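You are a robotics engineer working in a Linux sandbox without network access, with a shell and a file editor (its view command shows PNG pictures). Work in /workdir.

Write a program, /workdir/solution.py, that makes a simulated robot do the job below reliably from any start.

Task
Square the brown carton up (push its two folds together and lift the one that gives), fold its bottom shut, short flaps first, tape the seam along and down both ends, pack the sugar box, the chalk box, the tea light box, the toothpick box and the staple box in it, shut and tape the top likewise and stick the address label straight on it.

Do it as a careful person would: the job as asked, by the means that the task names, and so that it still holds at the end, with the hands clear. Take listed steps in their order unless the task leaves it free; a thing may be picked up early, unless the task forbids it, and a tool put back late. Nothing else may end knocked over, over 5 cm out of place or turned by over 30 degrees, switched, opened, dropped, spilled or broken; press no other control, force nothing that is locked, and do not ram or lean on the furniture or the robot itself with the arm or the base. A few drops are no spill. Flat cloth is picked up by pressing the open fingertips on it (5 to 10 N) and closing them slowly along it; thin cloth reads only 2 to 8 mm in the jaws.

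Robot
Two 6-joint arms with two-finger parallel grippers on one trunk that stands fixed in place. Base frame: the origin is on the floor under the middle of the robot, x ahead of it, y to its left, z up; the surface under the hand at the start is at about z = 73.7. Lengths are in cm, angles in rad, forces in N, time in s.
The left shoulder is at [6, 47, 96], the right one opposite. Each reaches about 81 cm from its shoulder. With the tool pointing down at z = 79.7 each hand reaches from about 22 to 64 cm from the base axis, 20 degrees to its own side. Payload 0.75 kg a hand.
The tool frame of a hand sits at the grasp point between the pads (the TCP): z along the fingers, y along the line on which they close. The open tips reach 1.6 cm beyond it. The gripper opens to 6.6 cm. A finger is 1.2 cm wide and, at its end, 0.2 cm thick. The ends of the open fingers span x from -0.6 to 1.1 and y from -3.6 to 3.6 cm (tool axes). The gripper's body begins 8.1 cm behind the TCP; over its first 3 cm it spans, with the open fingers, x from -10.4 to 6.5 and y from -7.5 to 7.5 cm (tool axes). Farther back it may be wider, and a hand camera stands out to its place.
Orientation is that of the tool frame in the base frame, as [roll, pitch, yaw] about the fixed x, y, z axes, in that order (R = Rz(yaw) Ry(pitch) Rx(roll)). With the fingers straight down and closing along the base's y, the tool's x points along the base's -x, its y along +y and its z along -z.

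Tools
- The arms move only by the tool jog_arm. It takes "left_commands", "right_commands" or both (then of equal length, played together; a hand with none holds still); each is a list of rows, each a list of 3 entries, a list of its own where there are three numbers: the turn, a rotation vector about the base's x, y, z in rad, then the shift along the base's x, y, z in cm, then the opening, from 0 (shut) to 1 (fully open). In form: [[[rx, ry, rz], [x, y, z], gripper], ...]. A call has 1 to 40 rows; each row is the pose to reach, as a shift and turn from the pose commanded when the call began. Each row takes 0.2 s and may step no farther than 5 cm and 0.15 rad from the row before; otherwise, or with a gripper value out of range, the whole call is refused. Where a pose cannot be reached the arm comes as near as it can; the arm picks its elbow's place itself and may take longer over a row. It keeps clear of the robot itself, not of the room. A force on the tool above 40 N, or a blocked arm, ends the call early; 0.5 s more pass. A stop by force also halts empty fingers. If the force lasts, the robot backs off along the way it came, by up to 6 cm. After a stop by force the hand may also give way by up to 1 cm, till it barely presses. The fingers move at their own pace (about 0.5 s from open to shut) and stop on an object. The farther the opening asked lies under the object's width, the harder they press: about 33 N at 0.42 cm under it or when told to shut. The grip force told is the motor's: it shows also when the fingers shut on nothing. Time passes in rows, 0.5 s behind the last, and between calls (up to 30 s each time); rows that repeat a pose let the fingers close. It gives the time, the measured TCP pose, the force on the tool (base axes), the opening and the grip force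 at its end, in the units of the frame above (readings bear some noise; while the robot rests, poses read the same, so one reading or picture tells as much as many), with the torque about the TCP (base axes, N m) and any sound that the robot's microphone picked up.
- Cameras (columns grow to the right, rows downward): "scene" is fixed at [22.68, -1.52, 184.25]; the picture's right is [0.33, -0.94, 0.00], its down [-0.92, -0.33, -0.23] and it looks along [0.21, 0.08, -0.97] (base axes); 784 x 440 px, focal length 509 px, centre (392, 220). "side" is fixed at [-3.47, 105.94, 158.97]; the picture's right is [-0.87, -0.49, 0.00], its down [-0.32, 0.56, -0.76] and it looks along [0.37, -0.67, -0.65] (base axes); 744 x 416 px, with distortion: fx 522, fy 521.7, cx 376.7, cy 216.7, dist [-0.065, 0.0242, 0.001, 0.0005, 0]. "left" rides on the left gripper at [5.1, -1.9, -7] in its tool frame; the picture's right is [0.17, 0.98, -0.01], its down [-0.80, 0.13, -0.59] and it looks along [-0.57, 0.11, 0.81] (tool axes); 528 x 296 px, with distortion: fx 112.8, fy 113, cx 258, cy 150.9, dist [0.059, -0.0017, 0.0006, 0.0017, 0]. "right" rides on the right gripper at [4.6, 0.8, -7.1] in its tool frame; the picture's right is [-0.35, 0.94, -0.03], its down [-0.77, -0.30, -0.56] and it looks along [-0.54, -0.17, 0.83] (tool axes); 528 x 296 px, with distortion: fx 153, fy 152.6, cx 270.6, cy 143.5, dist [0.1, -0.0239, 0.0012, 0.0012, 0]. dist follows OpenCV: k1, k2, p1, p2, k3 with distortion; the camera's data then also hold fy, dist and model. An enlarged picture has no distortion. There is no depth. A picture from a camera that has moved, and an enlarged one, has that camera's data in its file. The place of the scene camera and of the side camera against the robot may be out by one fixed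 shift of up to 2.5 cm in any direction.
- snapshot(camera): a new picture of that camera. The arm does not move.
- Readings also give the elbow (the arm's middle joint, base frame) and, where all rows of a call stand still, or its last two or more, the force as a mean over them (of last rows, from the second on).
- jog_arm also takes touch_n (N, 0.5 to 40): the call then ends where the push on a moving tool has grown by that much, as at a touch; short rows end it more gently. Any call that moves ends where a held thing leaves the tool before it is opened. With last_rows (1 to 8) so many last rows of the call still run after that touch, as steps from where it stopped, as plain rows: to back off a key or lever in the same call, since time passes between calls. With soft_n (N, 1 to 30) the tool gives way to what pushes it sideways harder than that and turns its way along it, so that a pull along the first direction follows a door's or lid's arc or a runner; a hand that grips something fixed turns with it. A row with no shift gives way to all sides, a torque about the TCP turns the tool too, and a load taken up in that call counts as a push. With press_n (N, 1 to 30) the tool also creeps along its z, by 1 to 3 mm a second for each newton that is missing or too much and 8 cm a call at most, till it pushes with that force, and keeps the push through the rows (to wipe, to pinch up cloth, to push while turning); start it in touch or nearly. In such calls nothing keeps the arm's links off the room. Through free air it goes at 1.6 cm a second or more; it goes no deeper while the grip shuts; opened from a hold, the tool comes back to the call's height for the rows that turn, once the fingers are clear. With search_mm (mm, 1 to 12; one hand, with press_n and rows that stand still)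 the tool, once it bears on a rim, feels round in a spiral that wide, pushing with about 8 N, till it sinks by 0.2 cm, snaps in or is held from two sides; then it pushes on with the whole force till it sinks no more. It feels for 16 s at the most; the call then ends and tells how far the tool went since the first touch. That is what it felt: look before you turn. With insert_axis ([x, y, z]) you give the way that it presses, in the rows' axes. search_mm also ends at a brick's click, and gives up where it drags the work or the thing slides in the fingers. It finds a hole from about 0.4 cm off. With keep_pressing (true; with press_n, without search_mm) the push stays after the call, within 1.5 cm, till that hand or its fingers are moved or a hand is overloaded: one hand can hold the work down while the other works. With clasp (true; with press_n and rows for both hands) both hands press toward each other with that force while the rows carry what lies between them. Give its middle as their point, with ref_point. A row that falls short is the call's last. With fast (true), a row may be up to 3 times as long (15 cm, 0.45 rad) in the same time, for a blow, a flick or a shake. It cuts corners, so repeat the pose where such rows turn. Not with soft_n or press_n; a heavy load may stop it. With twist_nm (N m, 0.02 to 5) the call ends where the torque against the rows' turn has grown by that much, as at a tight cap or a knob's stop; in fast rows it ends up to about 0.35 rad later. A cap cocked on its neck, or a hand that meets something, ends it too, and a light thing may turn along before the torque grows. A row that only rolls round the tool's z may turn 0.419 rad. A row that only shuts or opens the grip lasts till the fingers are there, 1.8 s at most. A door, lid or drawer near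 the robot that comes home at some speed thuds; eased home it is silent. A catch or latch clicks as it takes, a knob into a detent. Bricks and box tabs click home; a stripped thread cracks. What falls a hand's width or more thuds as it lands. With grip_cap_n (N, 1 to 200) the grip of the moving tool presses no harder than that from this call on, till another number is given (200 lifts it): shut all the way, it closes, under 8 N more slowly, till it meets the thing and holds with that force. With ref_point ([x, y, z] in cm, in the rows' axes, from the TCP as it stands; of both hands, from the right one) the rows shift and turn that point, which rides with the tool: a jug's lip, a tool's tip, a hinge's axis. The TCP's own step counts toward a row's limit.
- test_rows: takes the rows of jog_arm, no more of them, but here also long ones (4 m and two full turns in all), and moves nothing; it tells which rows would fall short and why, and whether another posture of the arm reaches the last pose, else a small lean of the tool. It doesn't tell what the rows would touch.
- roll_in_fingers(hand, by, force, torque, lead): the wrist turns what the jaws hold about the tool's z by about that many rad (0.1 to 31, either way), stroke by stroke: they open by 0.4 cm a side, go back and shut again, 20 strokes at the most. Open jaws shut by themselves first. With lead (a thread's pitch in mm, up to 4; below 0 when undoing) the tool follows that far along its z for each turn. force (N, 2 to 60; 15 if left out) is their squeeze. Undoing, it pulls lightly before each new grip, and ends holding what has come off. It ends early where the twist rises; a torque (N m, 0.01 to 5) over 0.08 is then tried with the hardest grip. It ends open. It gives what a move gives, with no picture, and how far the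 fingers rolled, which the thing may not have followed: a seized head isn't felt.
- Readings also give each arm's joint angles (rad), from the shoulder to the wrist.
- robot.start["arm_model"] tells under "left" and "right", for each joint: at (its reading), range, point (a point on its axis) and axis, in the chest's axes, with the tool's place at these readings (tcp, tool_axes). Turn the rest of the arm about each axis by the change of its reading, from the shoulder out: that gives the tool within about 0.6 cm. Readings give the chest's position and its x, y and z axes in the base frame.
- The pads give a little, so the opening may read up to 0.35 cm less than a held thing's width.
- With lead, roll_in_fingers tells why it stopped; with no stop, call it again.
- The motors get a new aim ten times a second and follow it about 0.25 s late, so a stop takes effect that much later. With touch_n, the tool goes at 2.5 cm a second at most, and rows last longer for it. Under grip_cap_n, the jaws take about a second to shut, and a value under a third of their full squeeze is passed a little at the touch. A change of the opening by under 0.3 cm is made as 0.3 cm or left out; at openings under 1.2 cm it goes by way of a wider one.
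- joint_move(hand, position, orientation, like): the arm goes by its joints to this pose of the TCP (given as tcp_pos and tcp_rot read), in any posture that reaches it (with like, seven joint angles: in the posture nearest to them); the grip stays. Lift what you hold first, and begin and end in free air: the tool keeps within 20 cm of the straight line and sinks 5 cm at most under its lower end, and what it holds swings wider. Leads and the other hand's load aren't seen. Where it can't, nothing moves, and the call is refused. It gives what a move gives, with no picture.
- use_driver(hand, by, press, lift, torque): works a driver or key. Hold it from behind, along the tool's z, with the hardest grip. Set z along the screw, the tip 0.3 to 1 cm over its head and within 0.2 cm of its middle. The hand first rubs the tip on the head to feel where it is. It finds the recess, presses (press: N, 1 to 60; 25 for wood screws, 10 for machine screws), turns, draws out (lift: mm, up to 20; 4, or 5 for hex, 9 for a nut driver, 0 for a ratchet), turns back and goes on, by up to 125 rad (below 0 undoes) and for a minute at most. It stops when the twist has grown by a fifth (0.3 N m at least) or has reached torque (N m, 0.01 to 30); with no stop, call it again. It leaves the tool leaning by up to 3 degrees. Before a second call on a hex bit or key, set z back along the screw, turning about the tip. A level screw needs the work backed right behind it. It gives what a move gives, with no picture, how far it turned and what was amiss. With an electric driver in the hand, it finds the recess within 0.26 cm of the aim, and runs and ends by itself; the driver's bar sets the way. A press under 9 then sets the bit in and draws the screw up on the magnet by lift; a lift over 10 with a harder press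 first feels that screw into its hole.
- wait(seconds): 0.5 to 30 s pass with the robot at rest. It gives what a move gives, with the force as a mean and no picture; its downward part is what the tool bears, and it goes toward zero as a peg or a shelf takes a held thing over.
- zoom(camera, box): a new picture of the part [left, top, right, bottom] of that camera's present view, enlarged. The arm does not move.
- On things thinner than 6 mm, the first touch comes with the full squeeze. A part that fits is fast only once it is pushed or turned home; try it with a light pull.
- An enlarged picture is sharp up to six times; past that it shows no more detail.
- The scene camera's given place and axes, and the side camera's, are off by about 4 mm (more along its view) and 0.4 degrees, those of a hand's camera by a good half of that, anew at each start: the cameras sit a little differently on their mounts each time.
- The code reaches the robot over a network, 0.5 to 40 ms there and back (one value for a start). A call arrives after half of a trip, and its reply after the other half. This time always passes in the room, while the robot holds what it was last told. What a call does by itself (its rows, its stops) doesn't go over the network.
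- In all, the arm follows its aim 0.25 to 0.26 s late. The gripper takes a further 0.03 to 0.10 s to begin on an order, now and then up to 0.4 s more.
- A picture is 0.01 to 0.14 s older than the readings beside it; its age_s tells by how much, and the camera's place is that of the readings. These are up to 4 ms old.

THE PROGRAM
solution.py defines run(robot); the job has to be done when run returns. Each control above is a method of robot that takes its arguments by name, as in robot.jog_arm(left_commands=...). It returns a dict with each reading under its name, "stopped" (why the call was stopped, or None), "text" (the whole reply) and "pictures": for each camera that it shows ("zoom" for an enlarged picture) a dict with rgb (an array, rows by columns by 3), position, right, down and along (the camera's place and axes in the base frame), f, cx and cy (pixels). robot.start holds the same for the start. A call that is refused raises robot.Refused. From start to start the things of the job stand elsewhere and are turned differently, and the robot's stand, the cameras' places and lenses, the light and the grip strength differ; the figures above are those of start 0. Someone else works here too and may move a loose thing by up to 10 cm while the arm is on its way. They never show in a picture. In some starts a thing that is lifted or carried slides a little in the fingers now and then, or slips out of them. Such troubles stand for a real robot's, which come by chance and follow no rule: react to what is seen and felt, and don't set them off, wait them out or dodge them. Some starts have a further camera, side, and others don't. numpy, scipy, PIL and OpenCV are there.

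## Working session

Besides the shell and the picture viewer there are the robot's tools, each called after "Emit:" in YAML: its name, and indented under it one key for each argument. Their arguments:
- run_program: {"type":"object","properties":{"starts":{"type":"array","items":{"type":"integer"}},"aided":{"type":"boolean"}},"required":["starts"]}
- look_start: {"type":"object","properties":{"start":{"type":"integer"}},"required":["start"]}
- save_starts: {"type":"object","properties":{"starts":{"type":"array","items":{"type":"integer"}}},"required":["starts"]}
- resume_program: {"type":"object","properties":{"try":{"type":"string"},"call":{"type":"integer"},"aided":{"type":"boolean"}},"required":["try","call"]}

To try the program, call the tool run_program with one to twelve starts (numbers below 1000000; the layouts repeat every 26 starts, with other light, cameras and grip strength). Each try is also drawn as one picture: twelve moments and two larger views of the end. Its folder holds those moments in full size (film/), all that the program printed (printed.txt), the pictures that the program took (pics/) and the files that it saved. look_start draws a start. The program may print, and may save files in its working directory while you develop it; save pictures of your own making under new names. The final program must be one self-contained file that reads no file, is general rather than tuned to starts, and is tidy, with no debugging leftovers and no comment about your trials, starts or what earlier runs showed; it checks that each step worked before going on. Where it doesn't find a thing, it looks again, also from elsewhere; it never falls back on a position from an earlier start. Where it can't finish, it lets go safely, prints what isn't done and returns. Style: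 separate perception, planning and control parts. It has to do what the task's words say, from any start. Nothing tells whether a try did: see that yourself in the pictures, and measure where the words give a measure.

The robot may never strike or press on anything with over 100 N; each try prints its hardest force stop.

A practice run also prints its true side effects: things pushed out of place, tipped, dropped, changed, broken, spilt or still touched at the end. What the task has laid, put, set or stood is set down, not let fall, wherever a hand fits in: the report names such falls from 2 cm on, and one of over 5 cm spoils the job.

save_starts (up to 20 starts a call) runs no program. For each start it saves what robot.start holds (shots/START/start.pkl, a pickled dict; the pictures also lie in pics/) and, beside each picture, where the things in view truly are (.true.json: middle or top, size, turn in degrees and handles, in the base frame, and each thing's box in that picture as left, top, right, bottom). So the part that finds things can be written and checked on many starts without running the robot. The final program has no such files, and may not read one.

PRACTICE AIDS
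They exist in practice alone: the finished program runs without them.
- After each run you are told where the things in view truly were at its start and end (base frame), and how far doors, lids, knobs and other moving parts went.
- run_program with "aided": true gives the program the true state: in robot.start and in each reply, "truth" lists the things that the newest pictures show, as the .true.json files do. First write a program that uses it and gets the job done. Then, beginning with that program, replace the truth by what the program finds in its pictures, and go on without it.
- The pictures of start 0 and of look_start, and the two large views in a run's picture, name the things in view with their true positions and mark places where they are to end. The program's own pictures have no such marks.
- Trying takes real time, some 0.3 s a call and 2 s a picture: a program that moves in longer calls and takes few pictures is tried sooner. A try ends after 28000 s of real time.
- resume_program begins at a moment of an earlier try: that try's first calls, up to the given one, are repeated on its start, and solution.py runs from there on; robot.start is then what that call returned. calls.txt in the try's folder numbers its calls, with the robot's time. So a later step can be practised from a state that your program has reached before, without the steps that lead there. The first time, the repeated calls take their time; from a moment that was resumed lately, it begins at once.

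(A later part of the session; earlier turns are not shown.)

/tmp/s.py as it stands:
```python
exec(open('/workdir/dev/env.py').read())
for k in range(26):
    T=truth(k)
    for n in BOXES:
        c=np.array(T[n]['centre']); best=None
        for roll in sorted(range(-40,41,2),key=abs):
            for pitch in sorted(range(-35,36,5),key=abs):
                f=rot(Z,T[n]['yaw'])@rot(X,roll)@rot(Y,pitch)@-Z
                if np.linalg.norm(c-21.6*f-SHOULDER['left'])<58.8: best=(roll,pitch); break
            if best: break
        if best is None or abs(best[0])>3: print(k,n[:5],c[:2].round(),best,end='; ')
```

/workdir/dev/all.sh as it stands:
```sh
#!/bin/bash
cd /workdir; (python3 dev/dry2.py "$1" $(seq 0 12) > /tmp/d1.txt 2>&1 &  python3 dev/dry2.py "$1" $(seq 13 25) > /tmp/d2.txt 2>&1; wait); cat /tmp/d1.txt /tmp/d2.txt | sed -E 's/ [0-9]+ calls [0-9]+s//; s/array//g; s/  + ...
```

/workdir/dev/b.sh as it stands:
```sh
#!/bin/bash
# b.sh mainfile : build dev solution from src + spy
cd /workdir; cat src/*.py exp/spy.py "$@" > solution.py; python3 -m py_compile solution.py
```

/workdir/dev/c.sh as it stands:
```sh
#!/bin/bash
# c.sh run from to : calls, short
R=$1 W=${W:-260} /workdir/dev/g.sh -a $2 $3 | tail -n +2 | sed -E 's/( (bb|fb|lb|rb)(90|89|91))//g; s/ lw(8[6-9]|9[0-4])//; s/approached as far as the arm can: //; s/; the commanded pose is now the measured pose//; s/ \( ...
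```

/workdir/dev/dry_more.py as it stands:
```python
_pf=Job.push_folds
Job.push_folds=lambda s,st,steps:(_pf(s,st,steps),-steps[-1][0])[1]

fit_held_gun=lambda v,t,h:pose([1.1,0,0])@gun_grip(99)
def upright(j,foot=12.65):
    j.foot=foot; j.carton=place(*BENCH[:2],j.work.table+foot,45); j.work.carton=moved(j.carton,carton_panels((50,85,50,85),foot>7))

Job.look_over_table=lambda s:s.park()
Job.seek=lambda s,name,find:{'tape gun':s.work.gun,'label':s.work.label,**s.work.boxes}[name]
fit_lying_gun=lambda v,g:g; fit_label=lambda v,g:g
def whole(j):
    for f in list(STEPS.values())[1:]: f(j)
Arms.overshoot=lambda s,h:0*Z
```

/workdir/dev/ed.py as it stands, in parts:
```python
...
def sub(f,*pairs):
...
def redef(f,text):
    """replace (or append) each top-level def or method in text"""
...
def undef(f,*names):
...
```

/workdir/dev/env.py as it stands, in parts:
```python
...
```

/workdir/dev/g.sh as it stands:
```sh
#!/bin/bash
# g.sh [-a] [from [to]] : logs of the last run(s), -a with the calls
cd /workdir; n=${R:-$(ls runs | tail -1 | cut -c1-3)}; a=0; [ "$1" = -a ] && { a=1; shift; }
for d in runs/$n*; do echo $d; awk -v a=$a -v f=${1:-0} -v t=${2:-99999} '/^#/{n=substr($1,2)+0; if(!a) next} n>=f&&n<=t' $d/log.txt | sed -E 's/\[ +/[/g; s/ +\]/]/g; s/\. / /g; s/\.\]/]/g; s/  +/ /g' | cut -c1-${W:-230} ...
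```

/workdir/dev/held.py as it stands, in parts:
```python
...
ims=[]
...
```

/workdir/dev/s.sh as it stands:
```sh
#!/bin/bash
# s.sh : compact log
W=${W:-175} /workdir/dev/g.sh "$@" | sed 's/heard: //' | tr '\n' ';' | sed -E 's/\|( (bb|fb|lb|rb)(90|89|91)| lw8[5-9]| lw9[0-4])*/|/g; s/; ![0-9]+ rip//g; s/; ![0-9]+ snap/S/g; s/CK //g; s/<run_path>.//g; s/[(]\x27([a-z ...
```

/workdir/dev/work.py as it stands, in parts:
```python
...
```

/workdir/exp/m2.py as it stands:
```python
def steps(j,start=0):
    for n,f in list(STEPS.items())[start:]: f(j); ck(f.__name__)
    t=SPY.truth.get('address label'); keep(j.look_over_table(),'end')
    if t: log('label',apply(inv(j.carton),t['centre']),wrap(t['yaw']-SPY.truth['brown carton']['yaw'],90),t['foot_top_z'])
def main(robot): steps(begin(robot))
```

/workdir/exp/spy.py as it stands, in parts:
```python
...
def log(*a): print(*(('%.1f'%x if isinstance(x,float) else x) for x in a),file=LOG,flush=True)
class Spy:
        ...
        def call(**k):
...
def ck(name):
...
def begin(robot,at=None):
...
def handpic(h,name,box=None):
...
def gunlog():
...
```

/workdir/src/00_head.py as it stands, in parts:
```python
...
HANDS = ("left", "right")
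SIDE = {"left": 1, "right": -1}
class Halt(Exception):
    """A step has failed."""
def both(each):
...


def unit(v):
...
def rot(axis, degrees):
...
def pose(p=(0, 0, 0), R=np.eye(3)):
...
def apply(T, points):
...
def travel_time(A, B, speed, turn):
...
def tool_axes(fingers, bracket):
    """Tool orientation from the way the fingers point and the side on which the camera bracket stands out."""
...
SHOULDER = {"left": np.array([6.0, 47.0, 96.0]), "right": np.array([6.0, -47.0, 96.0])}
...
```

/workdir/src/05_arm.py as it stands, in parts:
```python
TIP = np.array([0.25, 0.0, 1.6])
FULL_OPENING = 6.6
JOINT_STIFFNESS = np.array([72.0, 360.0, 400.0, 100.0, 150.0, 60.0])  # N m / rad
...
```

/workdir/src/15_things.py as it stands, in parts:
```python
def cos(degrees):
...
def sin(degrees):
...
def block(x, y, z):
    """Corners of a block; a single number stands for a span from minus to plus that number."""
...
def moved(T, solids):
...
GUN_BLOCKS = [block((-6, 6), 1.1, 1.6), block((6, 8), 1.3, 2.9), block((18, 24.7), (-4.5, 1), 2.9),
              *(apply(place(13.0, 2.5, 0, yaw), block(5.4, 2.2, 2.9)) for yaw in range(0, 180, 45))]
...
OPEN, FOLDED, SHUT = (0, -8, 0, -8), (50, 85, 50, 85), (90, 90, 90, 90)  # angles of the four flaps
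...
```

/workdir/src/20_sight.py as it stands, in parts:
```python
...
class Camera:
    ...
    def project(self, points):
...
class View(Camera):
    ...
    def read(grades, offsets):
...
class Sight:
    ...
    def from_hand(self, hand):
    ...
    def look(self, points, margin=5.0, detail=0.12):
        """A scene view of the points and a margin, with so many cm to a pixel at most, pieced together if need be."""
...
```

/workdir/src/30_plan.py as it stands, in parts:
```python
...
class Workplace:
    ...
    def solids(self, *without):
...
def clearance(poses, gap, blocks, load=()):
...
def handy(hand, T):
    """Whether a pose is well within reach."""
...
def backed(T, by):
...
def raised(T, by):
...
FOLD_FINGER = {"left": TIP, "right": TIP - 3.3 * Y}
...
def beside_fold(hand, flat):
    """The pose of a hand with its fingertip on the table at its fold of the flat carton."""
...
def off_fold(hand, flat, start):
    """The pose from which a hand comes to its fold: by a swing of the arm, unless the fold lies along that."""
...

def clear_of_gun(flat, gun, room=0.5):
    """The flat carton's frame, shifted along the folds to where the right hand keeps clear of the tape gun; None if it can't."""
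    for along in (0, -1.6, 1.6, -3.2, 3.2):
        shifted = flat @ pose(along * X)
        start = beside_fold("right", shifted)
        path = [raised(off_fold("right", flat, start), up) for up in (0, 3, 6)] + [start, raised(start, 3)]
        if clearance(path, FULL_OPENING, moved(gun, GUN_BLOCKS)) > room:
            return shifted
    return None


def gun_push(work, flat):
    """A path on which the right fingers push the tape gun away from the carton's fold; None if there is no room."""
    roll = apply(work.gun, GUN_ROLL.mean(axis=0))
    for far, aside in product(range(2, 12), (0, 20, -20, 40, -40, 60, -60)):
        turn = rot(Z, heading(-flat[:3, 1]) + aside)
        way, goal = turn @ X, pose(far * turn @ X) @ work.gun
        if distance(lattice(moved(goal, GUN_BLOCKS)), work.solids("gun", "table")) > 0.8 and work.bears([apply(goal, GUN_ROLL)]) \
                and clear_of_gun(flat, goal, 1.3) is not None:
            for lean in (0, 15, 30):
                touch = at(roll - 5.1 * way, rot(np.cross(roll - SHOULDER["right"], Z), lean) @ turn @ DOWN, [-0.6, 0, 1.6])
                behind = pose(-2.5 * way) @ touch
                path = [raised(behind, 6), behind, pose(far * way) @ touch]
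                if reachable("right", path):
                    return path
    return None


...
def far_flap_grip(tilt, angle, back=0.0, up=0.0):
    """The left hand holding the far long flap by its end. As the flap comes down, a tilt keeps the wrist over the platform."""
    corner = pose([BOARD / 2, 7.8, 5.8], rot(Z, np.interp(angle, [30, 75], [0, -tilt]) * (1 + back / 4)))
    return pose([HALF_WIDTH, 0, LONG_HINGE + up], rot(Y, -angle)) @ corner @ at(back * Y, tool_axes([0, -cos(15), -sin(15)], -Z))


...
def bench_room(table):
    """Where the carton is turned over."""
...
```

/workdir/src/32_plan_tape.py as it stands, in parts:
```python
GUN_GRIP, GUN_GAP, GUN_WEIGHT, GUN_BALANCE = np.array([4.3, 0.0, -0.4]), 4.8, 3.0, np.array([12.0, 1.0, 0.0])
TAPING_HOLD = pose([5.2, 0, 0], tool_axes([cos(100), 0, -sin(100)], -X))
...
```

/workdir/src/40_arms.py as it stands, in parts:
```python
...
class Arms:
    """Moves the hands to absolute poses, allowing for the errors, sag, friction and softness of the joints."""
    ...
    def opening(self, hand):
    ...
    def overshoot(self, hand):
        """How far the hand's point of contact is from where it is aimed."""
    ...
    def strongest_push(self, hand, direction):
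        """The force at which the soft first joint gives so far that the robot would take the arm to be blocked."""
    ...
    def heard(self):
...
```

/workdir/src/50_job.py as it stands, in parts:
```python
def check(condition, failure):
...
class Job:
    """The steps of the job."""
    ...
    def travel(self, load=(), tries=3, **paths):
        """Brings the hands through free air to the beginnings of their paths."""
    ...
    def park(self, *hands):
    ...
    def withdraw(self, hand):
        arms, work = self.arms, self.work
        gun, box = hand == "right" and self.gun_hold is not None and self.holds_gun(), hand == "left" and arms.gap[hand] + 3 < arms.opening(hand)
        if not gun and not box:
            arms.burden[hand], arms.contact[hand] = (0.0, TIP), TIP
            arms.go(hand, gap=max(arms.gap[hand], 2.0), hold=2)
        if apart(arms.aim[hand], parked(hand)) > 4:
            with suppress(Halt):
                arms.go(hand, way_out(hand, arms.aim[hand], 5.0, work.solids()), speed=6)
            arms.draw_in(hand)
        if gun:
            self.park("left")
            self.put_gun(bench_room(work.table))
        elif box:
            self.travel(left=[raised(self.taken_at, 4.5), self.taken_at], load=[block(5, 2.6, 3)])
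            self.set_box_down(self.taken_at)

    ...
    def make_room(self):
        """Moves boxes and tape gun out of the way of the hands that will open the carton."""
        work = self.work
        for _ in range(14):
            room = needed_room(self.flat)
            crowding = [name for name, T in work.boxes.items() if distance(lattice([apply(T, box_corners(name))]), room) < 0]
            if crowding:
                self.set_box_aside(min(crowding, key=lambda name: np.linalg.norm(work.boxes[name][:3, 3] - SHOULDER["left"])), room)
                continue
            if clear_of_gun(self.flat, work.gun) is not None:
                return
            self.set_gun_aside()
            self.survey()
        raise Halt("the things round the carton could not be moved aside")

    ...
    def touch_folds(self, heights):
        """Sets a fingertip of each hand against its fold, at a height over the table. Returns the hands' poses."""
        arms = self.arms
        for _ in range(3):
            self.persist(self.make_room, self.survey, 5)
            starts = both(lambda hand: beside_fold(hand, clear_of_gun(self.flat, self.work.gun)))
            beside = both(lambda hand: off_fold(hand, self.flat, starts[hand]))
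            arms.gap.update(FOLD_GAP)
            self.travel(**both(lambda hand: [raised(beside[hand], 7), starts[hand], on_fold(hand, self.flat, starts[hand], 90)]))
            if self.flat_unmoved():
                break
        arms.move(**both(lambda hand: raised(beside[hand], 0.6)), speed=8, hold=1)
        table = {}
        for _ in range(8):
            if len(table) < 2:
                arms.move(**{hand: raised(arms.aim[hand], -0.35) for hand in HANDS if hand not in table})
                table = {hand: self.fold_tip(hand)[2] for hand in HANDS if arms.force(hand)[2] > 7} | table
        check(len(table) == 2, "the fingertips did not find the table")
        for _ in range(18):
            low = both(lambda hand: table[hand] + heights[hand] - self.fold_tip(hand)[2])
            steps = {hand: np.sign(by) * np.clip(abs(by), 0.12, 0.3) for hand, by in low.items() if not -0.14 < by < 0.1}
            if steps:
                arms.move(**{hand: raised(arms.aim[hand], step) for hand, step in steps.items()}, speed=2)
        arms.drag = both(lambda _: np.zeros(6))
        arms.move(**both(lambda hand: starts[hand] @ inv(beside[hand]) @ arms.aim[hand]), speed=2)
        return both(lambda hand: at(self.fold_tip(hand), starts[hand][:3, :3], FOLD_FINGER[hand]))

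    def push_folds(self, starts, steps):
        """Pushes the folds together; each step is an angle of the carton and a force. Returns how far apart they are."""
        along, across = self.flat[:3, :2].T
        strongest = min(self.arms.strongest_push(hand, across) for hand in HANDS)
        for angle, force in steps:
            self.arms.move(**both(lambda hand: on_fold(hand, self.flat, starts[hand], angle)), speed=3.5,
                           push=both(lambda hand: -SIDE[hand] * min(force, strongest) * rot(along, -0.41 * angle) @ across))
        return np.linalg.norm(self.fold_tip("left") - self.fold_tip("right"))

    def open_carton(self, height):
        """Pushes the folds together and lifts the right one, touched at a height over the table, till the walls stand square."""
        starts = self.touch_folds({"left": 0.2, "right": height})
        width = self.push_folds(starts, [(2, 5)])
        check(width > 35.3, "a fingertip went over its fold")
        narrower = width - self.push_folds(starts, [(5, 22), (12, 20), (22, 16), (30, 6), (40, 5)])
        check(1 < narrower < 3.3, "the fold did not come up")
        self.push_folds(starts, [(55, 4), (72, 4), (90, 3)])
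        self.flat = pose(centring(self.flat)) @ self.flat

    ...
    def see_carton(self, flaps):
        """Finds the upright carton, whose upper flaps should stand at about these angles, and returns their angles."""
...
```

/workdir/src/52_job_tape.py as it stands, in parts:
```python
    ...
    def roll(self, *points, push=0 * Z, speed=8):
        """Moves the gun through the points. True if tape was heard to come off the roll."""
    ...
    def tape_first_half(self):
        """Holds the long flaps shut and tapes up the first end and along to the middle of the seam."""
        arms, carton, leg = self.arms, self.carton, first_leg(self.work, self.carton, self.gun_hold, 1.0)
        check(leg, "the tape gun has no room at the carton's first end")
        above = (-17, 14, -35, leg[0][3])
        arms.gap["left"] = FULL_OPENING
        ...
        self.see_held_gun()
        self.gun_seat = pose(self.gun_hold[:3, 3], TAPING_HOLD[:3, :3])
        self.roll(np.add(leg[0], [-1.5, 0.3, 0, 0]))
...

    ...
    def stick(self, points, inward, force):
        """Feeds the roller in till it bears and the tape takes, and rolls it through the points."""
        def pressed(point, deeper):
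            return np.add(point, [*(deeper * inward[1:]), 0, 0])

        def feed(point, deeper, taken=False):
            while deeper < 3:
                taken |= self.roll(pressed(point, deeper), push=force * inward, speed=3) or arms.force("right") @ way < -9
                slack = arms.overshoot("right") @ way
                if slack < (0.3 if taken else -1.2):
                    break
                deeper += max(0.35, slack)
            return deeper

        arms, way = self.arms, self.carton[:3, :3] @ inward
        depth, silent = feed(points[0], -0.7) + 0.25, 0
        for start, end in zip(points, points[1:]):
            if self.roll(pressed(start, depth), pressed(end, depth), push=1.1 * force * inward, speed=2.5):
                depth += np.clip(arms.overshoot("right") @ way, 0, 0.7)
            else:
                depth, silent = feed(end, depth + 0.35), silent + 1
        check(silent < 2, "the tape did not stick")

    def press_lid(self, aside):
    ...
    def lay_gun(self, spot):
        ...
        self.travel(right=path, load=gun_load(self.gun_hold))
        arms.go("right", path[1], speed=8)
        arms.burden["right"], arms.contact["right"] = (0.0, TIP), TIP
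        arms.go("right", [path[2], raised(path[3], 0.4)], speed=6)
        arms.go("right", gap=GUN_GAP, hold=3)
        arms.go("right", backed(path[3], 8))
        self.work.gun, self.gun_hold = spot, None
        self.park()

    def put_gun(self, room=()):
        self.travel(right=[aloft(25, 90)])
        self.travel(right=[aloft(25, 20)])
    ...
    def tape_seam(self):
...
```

```bash
cd /workdir && cat dev/ed.py && cat > /tmp/e.py <<'E'
exec(open('/workdir/dev/ed.py').read())
sub('30_plan',("rot(Z, np.interp(angle, [30, 75], [0, -tilt]) * (1 + back / 4))","rot(Z, np.interp(angle, [0, 30, 75], [6, 0, -tilt * (1 + back / 4)]))"),
 ("clear_of_gun(flat, goal, 1.3)","fold_starts(flat, goal, 1.3)"),
 ("def clear_of_gun(",'''def strongest_push(left, right):
    """The force between two fingertips at which a soft first joint gives so far that the robot would take the arm to be blocked."""
    levers = np.cross(Z, [left - SHOULDER["left"], right - SHOULDER["right"]])
    return 700 * JOINT_STIFFNESS[0] / np.max(np.linalg.norm(levers, axis=1) * np.abs(levers @ unit(left - right)))


def fold_starts('''))
redef('30_plan','''def fold_starts(flat, gun, room=0.5):
    """Both hands' poses at places on the folds where they can push hard and keep clear of the tape gun; None if it is in the way."""
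    places = sorted(product((0, -1.6, 1.6, -3.1, 3.1), repeat=2), key=lambda along: abs(along[0] - along[1]) + abs(sum(along)) / 4)
    forces = [strongest_push(*apply(flat, [[left, 17.8, 0], [right, -17.8, 0]])) for left, right in places]
    for (left, right), force in zip(places, forces):
        if force > min(20.5, max(forces) - 0.5):
            start = beside_fold("right", flat @ pose(right * X))
            path = [raised(off_fold("right", flat, start), up) for up in (0, 3, 6)] + [start, raised(start, 3)]
            if clearance(path, FULL_OPENING, moved(gun, GUN_BLOCKS)) > room:
                return {"left": beside_fold("left", flat @ pose(left * X)), "right": start}
    return None
''')
undef('40_arms','strongest_push')
sub('50_job',("clear_of_gun(self.flat, work.gun)","fold_starts(self.flat, work.gun)"),
 ("both(lambda hand: beside_fold(hand, clear_of_gun(self.flat, self.work.gun)))","fold_starts(self.flat, self.work.gun)"),
 ('''        along, across = self.flat[:3, :2].T
        strongest = min(self.arms.strongest_push(hand, across) for hand in HANDS)
''','''        left, right = (apply(starts[hand], FOLD_FINGER[hand]) * [1, 1, 0] for hand in HANDS)
        along, across, strongest = self.flat[:3, 0], unit(left - right), strongest_push(left, right)
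'''),
 ('''(22, 16), (30, 6), (40, 5)])
        check(1 < narrower < 3.3, "the fold did not come up")
        self.push_folds(starts, [(55, 4),''','''(22, 16), (30, 6)])
        if not 0.5 < narrower < 2.4:
            self.push_folds(starts, [(5, 4)])
            raise Halt("the fold did not give")
        self.push_folds(starts, [(40, 5), (55, 4),'''),
 ("gap=max(arms.gap[hand], 2.0), hold=2","gap=min(arms.opening(hand) + 2, FULL_OPENING), hold=2"))
sub('52_job_tape',('< 2.6','< 3.1'),
 ('''        depth, silent = feed(points[0], -0.7) + 0.25, 0
        for start, end in zip(points, points[1:]):
            if self.roll(pressed(start, depth), pressed(end, depth), push=1.1 * force * inward, speed=2.5):
                depth += np.clip(arms.overshoot("right") @ way, 0, 0.7)
            else:
                depth, silent = feed(end, depth + 0.35), silent + 1
        check(silent < 2, "the tape did not stick")
''','''        depth, taken, heard = -0.7, False, []
        while depth < 3:
            taken |= self.roll(pressed(points[0]), push=force * inward, speed=3) or arms.force("right") @ way < -9
            slack = arms.overshoot("right") @ way
            depth += max(0.3, slack)
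            if slack < (0.3 if taken else -1.2):
                break
        for start, end in zip(points, [*points[1:], points[-1]]):
            heard.append(self.roll(pressed(start), pressed(end), push=1.1 * force * inward, speed=2.5))
            depth += np.clip(arms.overshoot("right") @ way, 0, 0.7) + 0.4 * (not heard[-1])
        check(heard.count(False) < 3, "the tape did not stick")
'''),
 ('''        def pressed(point, deeper):
            return np.add(point, [*(deeper * inward[1:]), 0, 0])

        def feed(point, deeper, taken=False):
            while deeper < 3:
                taken |= self.roll(pressed(point, deeper), push=force * inward, speed=3) or arms.force("right") @ way < -9
                slack = arms.overshoot("right") @ way
                if slack < (0.3 if taken else -1.2):
                    break
                deeper += max(0.35, slack)
            return deeper
''','''        def pressed(point):
            return np.add(point, [*(depth * inward[1:]), 0, 0])
'''),
 ('''        self.gun_seat = pose(self.gun_hold[:3, 3]''','''        check(travel_time(self.gun_hold, TAPING_HOLD, 2.2, 20) < 1, "the tape gun has slid in the fingers")
        self.gun_seat = pose(self.gun_hold[:3, 3]'''))
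E
python3 /tmp/e.py; cat >> exp/spy.py <<'E'

def legs():
    j=SPY.job; j.see_carton(SHUT); K=j.carton; ims=[]
    for h in HANDS:
        s=SIDE[h]; c=apply(K,[0,s*10.9,0]); j.arms.gap[h]=FULL_OPENING
        Ts=[pose(c-9*R[:,2],R@rot(Y,22)) for R in (tool_axes(K[:3,:3]@rot(Z,a)@[0,-s*cos(e),-sin(e)],b*Z) for e in(40,52) for a in(0,20,-20,40,-40) for b in(1,-1))]
        T=next((T for T in Ts if handy(h,T) and clearance([T],6.6,j.work.solids())>1.5),None)
        if T is None: continue
        j.travel(**{h:[T]}); j.arms.call('wait',seconds=.5); v=j.sight.from_hand(h); j.park()
        P=np.array([[x,s*10.9,z] for z in np.arange(7,-7,-.08) for x in np.arange(-5,5,.08)]); uv=v.project(apply(K,P)).reshape(175,125,2).astype('f4')
        im=cv2.remap((255*(v.rgb/255)**.6).astype('u1'),uv[...,0],uv[...,1],1); im[np.round(np.arange(1.75,13)/.08).astype(int),:6]=255; ims.append(im)
    Image.fromarray(np.hstack(ims)).save('v%04d_legs.png'%SPY.n)
E
cat > exp/m3.py <<'E'
def main(robot):
    j=begin(robot,('114_start10',169)); j.tape_seam(); ck('taped')
    _go=Arms.go
    def go(s,h,*a,**k):
        j.sight.look([apply(s.pose('right'),block(20,20,20))]); log('pre',gunlog().split(' R')[0]); handpic('right','h'); _go(s,h,*a,**k)
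    Arms.go=go; j.put_gun(bench_room(j.work.table)); Arms.go=_go; legs()
E
dev/b.sh exp/m2.py exp/m3.py; grep -n clear_of_gun -r src dev | cut -c1-120
```

```text
import re
def sub(f,*pairs):
    f='/workdir/'+f; s=open(f).read()
    for a,b in pairs:
        assert a in s,a
        s=s.replace(a,b)
    open(f,'w').write(s)
def redef(f,text):
    """replace (or append) each top-level def or method in text"""
    f='/workdir/'+f; s=open(f).read(); ind='    ' if text.lstrip('\n').startswith('    ') else ''
    for part in re.split(r'\n(?=%sdef )'%ind,'\n'+text.strip('\n'))[1:]:
        name=re.match(r'\s*def (\w+)',part)[1]; part=part.rstrip('\n')+'\n'
        m=re.search(r'^%sdef %s\(.*\n(?:\n*%s    .*\n)*'%(ind,name,ind),s,re.M)
        s=s[:m.start()]+part+s[m.end():] if m else s+('\n' if ind else '\n\n')+part
    open(f,'w').write(s)
def undef(f,*names):
    f='/workdir/'+f; s=open(f).read()
    for name in names:
        m=re.search(r'\n+^( *)def %s\(.*\n(?:\n*\1    .*\n)*'%name,s,re.M); s=s[:m.start()]+'\n'+s[m.end():]
    open(f,'w').write(s)
src/50_job.py:210:            if clear_of_gun(self.flat, work.gun) is not None:
src/50_job.py:234:            starts = both(lambda hand: beside_fold(hand, clear_of_gun(self.flat, self.work.gun)))
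src/30_plan.py:256:def clear_of_gun(flat, gun, room=0.5):
src/30_plan.py:274:                and clear_of_gun(flat, goal, 1.3) is not None:Traceback (most recent call last):
  File "/tmp/e.py", line 2, in <module>
    sub('30_plan',("rot(Z, np.interp(angle, [30, 75], [0, -tilt]) * (1 + back / 4))","rot(Z, np.interp(angle, [0, 30, 75], [6, 0, -tilt * (1 + back / 4)]))"),
    ~~~^^^^^^^^^^^^^^^^^^^^^^^^^^^^^^^^^^^^^^^^^^^^^^^^^^^^^^^^^^^^^^^^^^^^^^^^^^^^^^^^^^^^^^^^^^^^^^^^^^^^^^^^^^^^^^^^^^^^^^^^^^^^^^^^^^^^^^^^^^^^^^^^^^^^^^^
     ("clear_of_gun(flat, goal, 1.3)","fold_starts(flat, goal, 1.3)"),
     ^^^^^^^^^^^^^^^^^^^^^^^^^^^^^^^^^^^^^^^^^^^^^^^^^^^^^^^^^^^^^^^^^
    ...<5 lines>...
    
    
    def fold_starts('''))
    ^^^^^^^^^^^^^^^^^^^^^
  File "<string>", line 3, in sub
FileNotFoundError: [Errno 2] No such file or directory: '/workdir/30_plan'
```

Emit:
resume_program:
  try: "114_start10"
  call: 169
  aided: true

```text
start 10: the program ran to its end; ended at 602 s after 115 calls; force stops 0; side effects: none; picture: runs/115_start10/film.png
truly, at the start (base frame, cm): sugar box middle [36.9, 30.0, 76.4], turned -107.0 degrees; brown carton inside top [43.5, 12.5, 82.4], turned -78.0 degrees; chalk box middle [58.0, 42.5, 75.7], turned -176.0 degrees; tea light box middle [46.8, 38.6, 76.3], turned -143.0 degrees; toothpick box middle [67.6, 36.5, 76.3], turned -102.0 degrees; staple box middle [66.6, 16.0, 75.9], turned 57.0 degrees; address label middle [47.5, -38.3, 82.1], turned -78.0 degrees; brown carton back bottom flap middle [42.3, -3.0, 75.7], turned to 0.0 degrees (shut 90.0, open 0.0); brown carton left bottom flap middle [38.9, 14.7, 75.4], turned to 0.0 degrees (shut 90.0, open 0.0); brown carton left wall middle [47.2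, 16.4, 75.4], turned to 2.0 degrees (shut 90.0, open 0.0); brown carton front bottom flap middle [39.2, 11.6, 74.8], turned to 0.0 degrees (shut 90.0, open 0.0); brown carton back wall middle [51.0, -1.2, 75.7], turned to 178.0 degrees (shut 90.0, open 0.0); brown carton left top flap middle [55.5, 18.2, 75.4], turned to 0.0 degrees (shut 90.0, open 0.0); brown carton front top flap middle [56.5, 15.3, 74.8], turned to 0.0 degrees (shut 90.0, open 0.0); brown carton back top flap middle [59.7, 0.7, 75.7], turned to 0.0 degrees (shut 90.0, open 0.0)
truly, at the end (base frame, cm): brown carton middle [41.3, -15.1, 87.2], turned -44.0 degrees; sugar box middle [35.0, 38.7, 76.4], turned 75.0 degrees; brown carton inside top [46.7, -9.5, 91.7], turned -44.0 degrees; chalk box middle [58.0, 42.5, 75.7], turned -176.0 degrees; tea light box middle [47.2, 42.5, 76.3], turned 114.0 degrees; toothpick box middle [67.6, 36.5, 76.3], turned -102.0 degrees; staple box middle [66.6, 16.0, 75.9], turned 57.0 degrees; address label middle [47.5, -38.3, 82.1], turned -78.0 degrees
truly, parts that move: brown carton back bottom flap turns from 90 (shut) to 0 (open) degrees: 0 at the start, -1.5 to 90.3 on the way, 90.3 at the end; brown carton left bottom flap turns from 90 (shut) to 0 (open) degrees: 0 at the start, -13.4 to 124.9 on the way, 90 at the end; brown carton left wall turns from 90 (shut) to 0 (open) degrees: 2 at the start, 2 to 135 on the way, 87.4 at the end; brown carton front bottom flap turns from 90 (shut) to 0 (open) degrees: 0 at the start, -1.5 to 90.3 on the way, 90.3 at the end; brown carton back wall turns from 90 (shut) to 0 (open) degrees: 178 at the start, 45 to 178 on the way, 92.6 at the end; brown carton left top flap turns from 90 (shut) to 0 (open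) degrees: 0 at the start, 0 to 0 on the way, -0 at the end; brown carton front top flap turns from 90 (shut) to 0 (open) degrees: 0 at the start, -1.5 to 1 on the way, -0.1 at the end; brown carton back top flap turns from 90 (shut) to 0 (open) degrees: 0 at the start, 0 to 4.8 on the way, 0.4 at the end
```

```bash
cd /workdir && sed -i "s|f='/workdir/'+f;|f='/workdir/'+(f if '/' in f else 'src/%s.py'%f);|" dev/ed.py && python3 /tmp/e.py && dev/s.sh; dev/c.sh 115 255 280 | grep '^#' | cut -d'|' -f1 | head -12; ls runs/115*/v* | tr '\n' ' '; python3 - <<'E'
from PIL import Image
import glob
f=sorted(glob.glob('/workdir/runs/115*/v*_h.png')); l=Image.open(glob.glob('/workdir/runs/115*/v*legs.png')[0]); l=l.resize((l.width*2,l.height*2))
im=Image.new('RGB',(1120,350)); im.paste(l,(0,0))
for i,x in enumerate(f[:4]): im.paste(Image.open(x).resize((310,175)),(500+310*(i%2),175*(i//2)))
im.save('/workdir/view/a.png')
E
```

```text
runs/115_start10;-rRR;-r-RRR;-----RRR; held#242 [3.4 0 -0.5] rel107 G[4.4 0.2 -1] rel107 tw0 ca-0;r-RRS;taped 254;pre G[4.1 0.8 -0.9] rel41 tw0 ca-1;pre G[4 0.7 -1] rel41 tw0 ca1;pre G[4.4 1 -0.6] rel81 tw-0 ca-21;pre G[4.3 1.2 0.1] rel80 tw1 ca-13;
#255 r [43.6 -31.4 115.1] e [.1 -.1 -.6] F [4 2 -4] o 2.2 
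#256 r [42.3 -31.9 106.5] e [0 -0 -.1] F [-5 -1 -7] o 2.2 
#257 r [63.9 -32.1 101.7] e [0 .1 -.3] F [-8 -3 -7] o 2.2 
#261 r [63.8 -32.3 87.6] e [-.2 -.1 -.4] F [1 1 -2] o 2.2 
#265 r [63.9 -27.1 76] e [.1 -.4 -.1] F [-9 -2 -1] o 2.2 
#269 r [63.9 -27.1 76.1] e [.1 -.3 0] F [-8 -2 0] o 4.8 
#273 r [62.4 -28.2 83.6] e [0 .1 .2] F [8 3 -2] o 4.8 
#274 r [15.8 -78 105] e [5.8 -2 -1] F [2 -5 2] o 4.8 
#275 r [10 -76 106] e [0 -0 0] F [1 -4 2] o 4.8 
#277 l [34.7 2.6 91.7] e [-.2 -.2 .1] F [-3 4 0] o 6.6 
#278 
#280 l [10 75.9 106] e [0 -.1 0] F [1 4 2] o 6.6 
runs/115_start10/v0170_carton.png runs/115_start10/v0193_carton.png runs/115_start10/v0194_gun.png runs/115_start10/v0202_gun.png runs/115_start10/v0219_carton.png runs/115_start10/v0242_gun.png runs/115_start10/v0254_carton.png runs/115_start10/v0260_h.png runs/115_start10/v0264_h.png runs/115_start10/v0268_h.png runs/115_start10/v0272_h.png runs/115_start10/v0276_carton.png runs/115_start10/v0284_legs.png 
```

View /workdir/view/a.png

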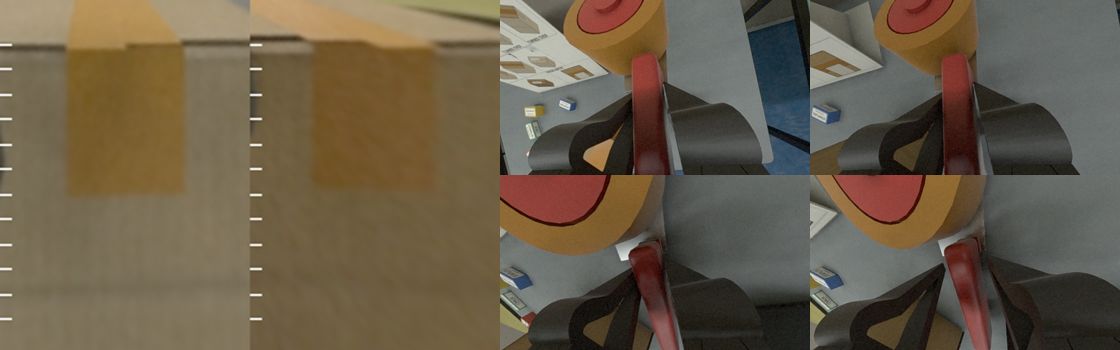

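```bash
cd /workdir && cat > /tmp/e.py <<'E'
exec(open('/workdir/dev/ed.py').read())
sub('52_job_tape',('''        arms.go("right", path[1], speed=8)
        arms.burden["right"], arms.contact["right"] = (0.0, TIP), TIP
        arms.go("right", [path[2], raised(path[3], 0.4)], speed=6)
        arms.go("right", gap=GUN_GAP, hold=3)
        arms.go("right", backed(path[3], 8))
        self.work.gun, self.gun_hold = spot, None
''','''        arms.go("right", path[1], speed=8)
        arms.burden["right"], arms.contact["right"] = (0.0, TIP), TIP
        with suppress(Halt):
            arms.go("right", [path[2], raised(path[3], 0.4)], speed=6, grip_cap_n=12)
        if arms.overshoot("right")[2] > 0.8:
            arms.go("right", raised(arms.pose("right"), 0.3), speed=4)
        self.work.gun, self.gun_hold = spot, None
        arms.go("right", gap=GUN_GAP, hold=3)
        arms.go("right", backed(arms.aim["right"], 8), grip_cap_n=200)
'''))
E
python3 /tmp/e.py; sed -i 's/^def main(robot): steps(begin(robot))/def main(robot): steps(begin(robot)); legs()/' exp/m2.py; dev/b.sh exp/m2.py; time dev/all.sh 'whole(j)'
```

```text
Trying again: the fold did not give.;Trying again: the fold did not give.;Trying again: the fold did not give.;Trying again: the fold did not give.;Trying again: the fold did not give.;FAIL [('whole', 12), ('square_up', 756), ('persist', 73), ('attempt', 752), ('open_carton', 273)] Halt: the fold did not give;0;Trying again: the fold did not give.;Trying again: the fold did not give.;Trying again: the fold did not give.;Trying again: the fold did not give.;Trying again: the fold did not give.;FAIL [('whole', 12), ('square_up', 756), ('persist', 73), ('attempt', 752), ('open_carton', 273)] Halt: the fold did not give;1;Trying again: the fold did not give.;Trying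 again: the fold did not give.;Trying again: the fold did not give.;Trying again: the fold did not give.;Trying again: the fold did not give.;FAIL [('whole', 12), ('square_up', 756), ('persist', 73), ('attempt', 752), ('open_carton', 273)] Halt: the fold did not give;2;Trying again: the fold did not give.;Trying again: the fold did not give.;Trying again: the fold did not give.;Trying again: the fold did not give.;Trying again: the fold did not give.;FAIL [('whole', 12), ('square_up', 756), ('persist', 73), ('attempt', 752), ('open_carton', 273)] Halt: the fold did not give;3;Trying again: the fold did not give.;Trying again: the fold did not give.;Trying again: the fold did not give.;Trying again: the fold did not give.;Trying again: the fold did not give.;FAIL [('whole', 12), ('square_up', 756), ('persist', 73), ('attempt', 752), ('open_carton', 273)] Halt: the fold did not give;4;Trying again: the fold did not give.;Trying again: the fold did not give.;Trying again: the fold did not give.;Trying again: the fold did not give.;Trying again: the fold did not give.;FAIL [('whole', 12), ('square_up', 756), ('persist', 73), ('attempt', 752), ('open_carton', 273)] Halt: the fold did not give;5;Trying again: the fold did not give.;Trying again: the fold did not give.;Trying again: the fold did not give.;Trying again: the fold did not give.;Trying again: the fold did not give.;FAIL [('whole', 12), ('square_up', 756), ('persist', 73), ('attempt', 752), ('open_carton', 273)] Halt: the fold did not give;6;Trying again: the fold did not give.;Trying again: the fold did not give.;Trying again: the fold did not give.;Trying again: the fold did not give.;Trying again: the fold did not give.;FAIL [('whole', 12), ('square_up', 756), ('persist', 73), ('attempt', 752), ('open_carton', 273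)] Halt: the fold did not give;7;Trying again: the fold did not give.;Trying again: the fold did not give.;Trying again: the fold did not give.;Trying again: the fold did not give.;Trying again: the fold did not give.;FAIL [('whole', 12), ('square_up', 756), ('persist', 73), ('attempt', 752), ('open_carton', 273)] Halt: the fold did not give;8;Trying again: the fold did not give.;Trying again: the fold did not give.;Trying again: the fold did not give.;Trying again: the fold did not give.;Trying again: the fold did not give.;FAIL [('whole', 12), ('square_up', 756), ('persist', 73), ('attempt', 752), ('open_carton', 273)] Halt: the fold did not give;9;Trying again: the fold did not give.;Trying again: the fold did not give.;Trying again: the fold did not give.;Trying again: the fold did not give.;Trying again: the fold did not give.;FAIL [('whole', 12), ('square_up', 756), ('persist', 73), ('attempt', 752), ('open_carton', 273)] Halt: the fold did not give;10;Trying again: the fold did not give.;Trying again: the fold did not give.;Trying again: the fold did not give.;Trying again: the fold did not give.;Trying again: the fold did not give.;FAIL [('whole', 12), ('square_up', 756), ('persist', 73), ('attempt', 752), ('open_carton', 273)] Halt: the fold did not give;11;Trying again: the fold did not give.;Trying again: the fold did not give.;Trying again: the fold did not give.;Trying again: the fold did not give.;Trying again: the fold did not give.;FAIL [('whole', 12), ('square_up', 756), ('persist', 73), ('attempt', 752), ('open_carton', 273)] Halt: the fold did not give;12;Trying again: the fold did not give.;Trying again: the fold did not give.;Trying again: the fold did not give.;Trying again: the fold did not give.;Trying again: the fold did not give.;FAIL [('whole',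 12), ('square_up', 756), ('persist', 73), ('attempt', 752), ('open_carton', 273)] Halt: the fold did not give;13;Trying again: the fold did not give.;Trying again: the fold did not give.;Trying again: the fold did not give.;Trying again: the fold did not give.;Trying again: the fold did not give.;FAIL [('whole', 12), ('square_up', 756), ('persist', 73), ('attempt', 752), ('open_carton', 273)] Halt: the fold did not give;14;Trying again: the fold did not give.;Trying again: the fold did not give.;Trying again: the fold did not give.;Trying again: the fold did not give.;Trying again: the fold did not give.;FAIL [('whole', 12), ('square_up', 756), ('persist', 73), ('attempt', 752), ('open_carton', 273)] Halt: the fold did not give;15;Trying again: the fold did not give.;Trying again: the fold did not give.;Trying again: the fold did not give.;Trying again: the fold did not give.;Trying again: the fold did not give.;FAIL [('whole', 12), ('square_up', 756), ('persist', 73), ('attempt', 752), ('open_carton', 273)] Halt: the fold did not give;16;Trying again: the fold did not give.;Trying again: the fold did not give.;Trying again: the fold did not give.;Trying again: the fold did not give.;Trying again: the fold did not give.;FAIL [('whole', 12), ('square_up', 756), ('persist', 73), ('attempt', 752), ('open_carton', 273)] Halt: the fold did not give;17;Trying again: the fold did not give.;Trying again: the fold did not give.;Trying again: the fold did not give.;Trying again: the fold did not give.;Trying again: the fold did not give.;FAIL [('whole', 12), ('square_up', 756), ('persist', 73), ('attempt', 752), ('open_carton', 273)] Halt: the fold did not give;18;Trying again: the fold did not give.;Trying again: the fold did not give.;Trying again: the fold did not give.;Trying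 again: the fold did not give.;Trying again: the fold did not give.;FAIL [('whole', 12), ('square_up', 756), ('persist', 73), ('attempt', 752), ('open_carton', 273)] Halt: the fold did not give;19;Trying again: the fold did not give.;Trying again: the fold did not give.;Trying again: the fold did not give.;Trying again: the fold did not give.;Trying again: the fold did not give.;FAIL [('whole', 12), ('square_up', 756), ('persist', 73), ('attempt', 752), ('open_carton', 273)] Halt: the fold did not give;20;Trying again: the fold did not give.;Trying again: the fold did not give.;Trying again: the fold did not give.;Trying again: the fold did not give.;Trying again: the fold did not give.;FAIL [('whole', 12), ('square_up', 756), ('persist', 73), ('attempt', 752), ('open_carton', 273)] Halt: the fold did not give;21;Trying again: the fold did not give.;Trying again: the fold did not give.;Trying again: the fold did not give.;Trying again: the fold did not give.;Trying again: the fold did not give.;FAIL [('whole', 12), ('square_up', 756), ('persist', 73), ('attempt', 752), ('open_carton', 273)] Halt: the fold did not give;22;Trying again: the fold did not give.;Trying again: the fold did not give.;Trying again: the fold did not give.;Trying again: the fold did not give.;Trying again: the fold did not give.;FAIL [('whole', 12), ('square_up', 756), ('persist', 73), ('attempt', 752), ('open_carton', 273)] Halt: the fold did not give;23;Trying again: the fold did not give.;Trying again: the fold did not give.;Trying again: the fold did not give.;Trying again: the fold did not give.;Trying again: the fold did not give.;FAIL [('whole', 12), ('square_up', 756), ('persist', 73), ('attempt', 752), ('open_carton', 273)] Halt: the fold did not give;24;Trying again: the fold did not give.;Trying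 again: the fold did not give.;Trying again: the fold did not give.;Trying again: the fold did not give.;Trying again: the fold did not give.;FAIL [('whole', 12), ('square_up', 756), ('persist', 73), ('attempt', 752), ('open_carton', 273)] Halt: the fold did not give;25;
real	0m56.312s
user	1m45.901s
sys	0m0.155s
```

```bash
cd /workdir && cat dev/dry2.py | cut -c1-330; cat > dev/all.sh <<'E'
#!/bin/bash
cd /workdir; (python3 dev/dry2.py "$1" $(seq 0 12) > /tmp/d1.txt 2>&1 &  python3 dev/dry2.py "$1" $(seq 13 25) > /tmp/d2.txt 2>&1; wait); cat /tmp/d1.txt /tmp/d2.txt | sed -E 's/ [0-9]+ calls [0-9]+s//; s/array//g; s/  +/ /g' | cut -c1-200 | uniq | tr '\n' ';' | cut -c1-1800
E
```

```text
"""dry2.py 'j.step();...' k... : runs job steps on a fake robot"""
exec(open('/workdir/dev/env.py').read()); exec(open('/workdir/dev/work.py').read())
import traceback,types
class Fake:
    Refused=Exception
    def __init__(s):
        s.T=both(parked); s.q=both(lambda h:inverse(h,s.T[h])); s.g=both(lambda h:6.6); s.n=0; s.t=0; s.warn={}; s.start=s.read()
    def read(s):
        r=dict(text='',stopped=None,clock=s.t)
        for h in HANDS: r.update({h+'_tcp_pos':s.T[h][:3,3],h+'_tcp_rot':Rotation.from_matrix(s.T[h][:3,:3]).as_euler('xyz'),h+'_joint angles':np.insert(s.q[h]*MIRROR[h],2,0),h+'_opening':s.g[h],h+'_force':[0,0,30]})
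        return r
    def joint_move(s,hand,position,orientation,like): s.T[hand]=pose(position,Rotation.from_euler('xyz',orientation).as_matrix()); return s.read()
    def wait(s,seconds): s.t+=seconds; return s.read()
    def jog_arm(s,**k):
        s.n+=1; who=[f.name for f in traceback.extract_stack() if '50_' in f.filename and f.name not in('travel','<lambda>','<genexpr>')][-1:]
        for h in HANDS:
            O=s.T[h]
            for r,p,g in k.get(h+'_commands',[]):
                T=pose(O[:3,3]+p,Rotation.from_rotvec(r).as_matrix()@O[:3,:3]); assert travel_time(s.T[h],T,5,8.59)<=1,('row too long',s.q[h],inverse(h,T,s.q[h]))
                q=inverse(h,T,s.q[h]); m=np.minimum(q-JOINT_LOW,JOINT_HIGH-q)
                if m.min()<0.02: s.warn[(*who,h[0],'j%d'%m.argmin())]=round(m.min(),2)
                if np.abs(q-s.q[h]).max()>0.5: s.warn[(*who,h[0],'jump#%d'%s.n)]=(s.q[h][3:],q[3:])
                c=distance(lattice(arm_solids(h,q,6.6*g)[:-2],3),[PLATFORM]+j.work.sign+j.work.feeder)
                if c<0.3: s.warn[(*who,h[0],'hit')]=min(round(c,1),s.warn.get((*who,h[0],'hit'),9))
                s.T[h],s.q[h],s.g[h]=T,q,g*6.6
        s.t+=0.5+0.2*max(len(k.get(h+'_commands',[])) for h in HANDS); return s.read()
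class NoSight:
    def __init__(s,*a): pass
    def __getattr__(s,n): return lambda *a,**k:s
Sight=NoSight; check=lambda *a:None
fit_carton=lambda v,g,shape,sp:(g,[0]*len(sp)); fit_arm=lambda *a:(np.zeros(6),pose(),pose()); find_box=lambda v,n,*a:j.work.boxes[n]
Job.flat_unmoved=lambda s:True; Job.survey=lambda s:s.park()
_r,_g=raking,gun_push
def raking(w,n): p=_r(w,n); w.boxes[n]=pose((p[4]-p[1])[:3,3]*[.85,.85,0])@w.boxes[n]; return p
def gun_push(w,F):
    p=_g(w,F)
    if p: d=p[2][:3,3]-p[1][:3,3]; w.gun=pose(d-2*unit(d))@w.gun
    return p
if os.path.exists('/workdir/dev/dry_more.py'): exec(open('/workdir/dev/dry_more.py').read())
for k in map(int,sys.argv[2:]):
    r=Fake(); j=Job(r); j.work,j.flat=workplace(k); j.gun_home=j.work.gun
    try: exec(sys.argv[1])
    except Exception: print('FAIL',[(f.name,f.lineno) for f in traceback.extract_tb(sys.exc_info()[2])][2:8],traceback.format_exc().strip().split("\n")[-1])
    print(k,r.n,'calls %ds'%r.t,*['%s=%s'%('/'.join(a),b) for a,b in r.warn.items()])
```

```bash
cd /workdir && cat >> dev/dry_more.py <<'E'
_pf=Job.push_folds
Job.push_folds=lambda s,st,steps:(_pf(s,st,steps),36 if len(steps)==1 else 35)[1]
E
dev/all.sh 'whole(j)'
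```

```text
FAIL [('whole', 12), ('square_up', 756), ('persist', 67), ('attempt', 752), ('open_carton', 268), ('<lambda>', 15)] RecursionError: maximum recursion depth exceeded;0;FAIL [('whole', 12), ('square_up', 756), ('persist', 67), ('attempt', 752), ('open_carton', 268), ('<lambda>', 15)] RecursionError: maximum recursion depth exceeded;1;FAIL [('whole', 12), ('square_up', 756), ('persist', 67), ('attempt', 752), ('open_carton', 268), ('<lambda>', 15)] RecursionError: maximum recursion depth exceeded;2;FAIL [('whole', 12), ('square_up', 756), ('persist', 67), ('attempt', 752), ('open_carton', 268), ('<lambda>', 15)] RecursionError: maximum recursion depth exceeded;3;FAIL [('whole', 12), ('square_up', 756), ('persist', 67), ('attempt', 752), ('open_carton', 268), ('<lambda>', 15)] RecursionError: maximum recursion depth exceeded;4;FAIL [('whole', 12), ('square_up', 756), ('persist', 67), ('attempt', 752), ('open_carton', 268), ('<lambda>', 15)] RecursionError: maximum recursion depth exceeded;5;FAIL [('whole', 12), ('square_up', 756), ('persist', 67), ('attempt', 752), ('open_carton', 268), ('<lambda>', 15)] RecursionError: maximum recursion depth exceeded;6;FAIL [('whole', 12), ('square_up', 756), ('persist', 67), ('attempt', 752), ('open_carton', 268), ('<lambda>', 15)] RecursionError: maximum recursion depth exceeded;7;FAIL [('whole', 12), ('square_up', 756), ('persist', 67), ('attempt', 752), ('open_carton', 268), ('<lambda>', 15)] RecursionError: maximum recursion depth exceeded;8;FAIL [('whole', 12), ('square_up', 756), ('persist', 67), ('attempt', 752), ('open_carton', 268), ('<lambda>', 15)] RecursionError: maximum recursion depth exceeded;9;FAIL [('whole', 12), ('square_up', 756), ('persist', 67), ('attempt', 752), ('open_carton', 268), ('<lambda>', 15)] RecursionError
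```

```bash
cd /workdir && head -n -2 dev/dry_more.py > /tmp/x && cp /tmp/x dev/dry_more.py && grep -n _pf dev/dry_more.py | cut -c1-200; sed -i -E '/_pf\(/s/else 3[0-9.]+/else 35/' dev/dry_more.py; grep -n _pf dev/dry_more.py | cut -c1-200; python3 dev/dry2.py 'whole(j)' 21 | cut -c1-300 | uniq
```

```text
1:_pf=Job.push_folds
2:Job.push_folds=lambda s,st,steps:(_pf(s,st,steps),-steps[-1][0])[1]
1:_pf=Job.push_folds
2:Job.push_folds=lambda s,st,steps:(_pf(s,st,steps),-steps[-1][0])[1]
Trying again: the fold did not give.
FAIL [('whole', 12), ('square_up', 756), ('persist', 73), ('attempt', 752), ('open_carton', 273)] Halt: the fold did not give
21 236 calls 365s
```

```bash
cd /workdir && sed -i 's|-steps\[-1\]\[0\])\[1\]|-steps[-1][0]/25)[1]|' dev/dry_more.py; dev/all.sh 'whole(j)'
```

```text
0;1;2;3 overbend/l/jump#45=(([-1.39, 0.25, -0.01]), ([-0.89, 0.27, -0.52])) upend/r/jump#53=(([-1.87, 0.21, 2.06]), ([-1.28, 0.21, 1.48]));4;5;6;7;8;9;10;11;12;13 lift_gun/r/hit=-0.1;14;15;16;17;18;19;20;21;22;23;24;25;
```

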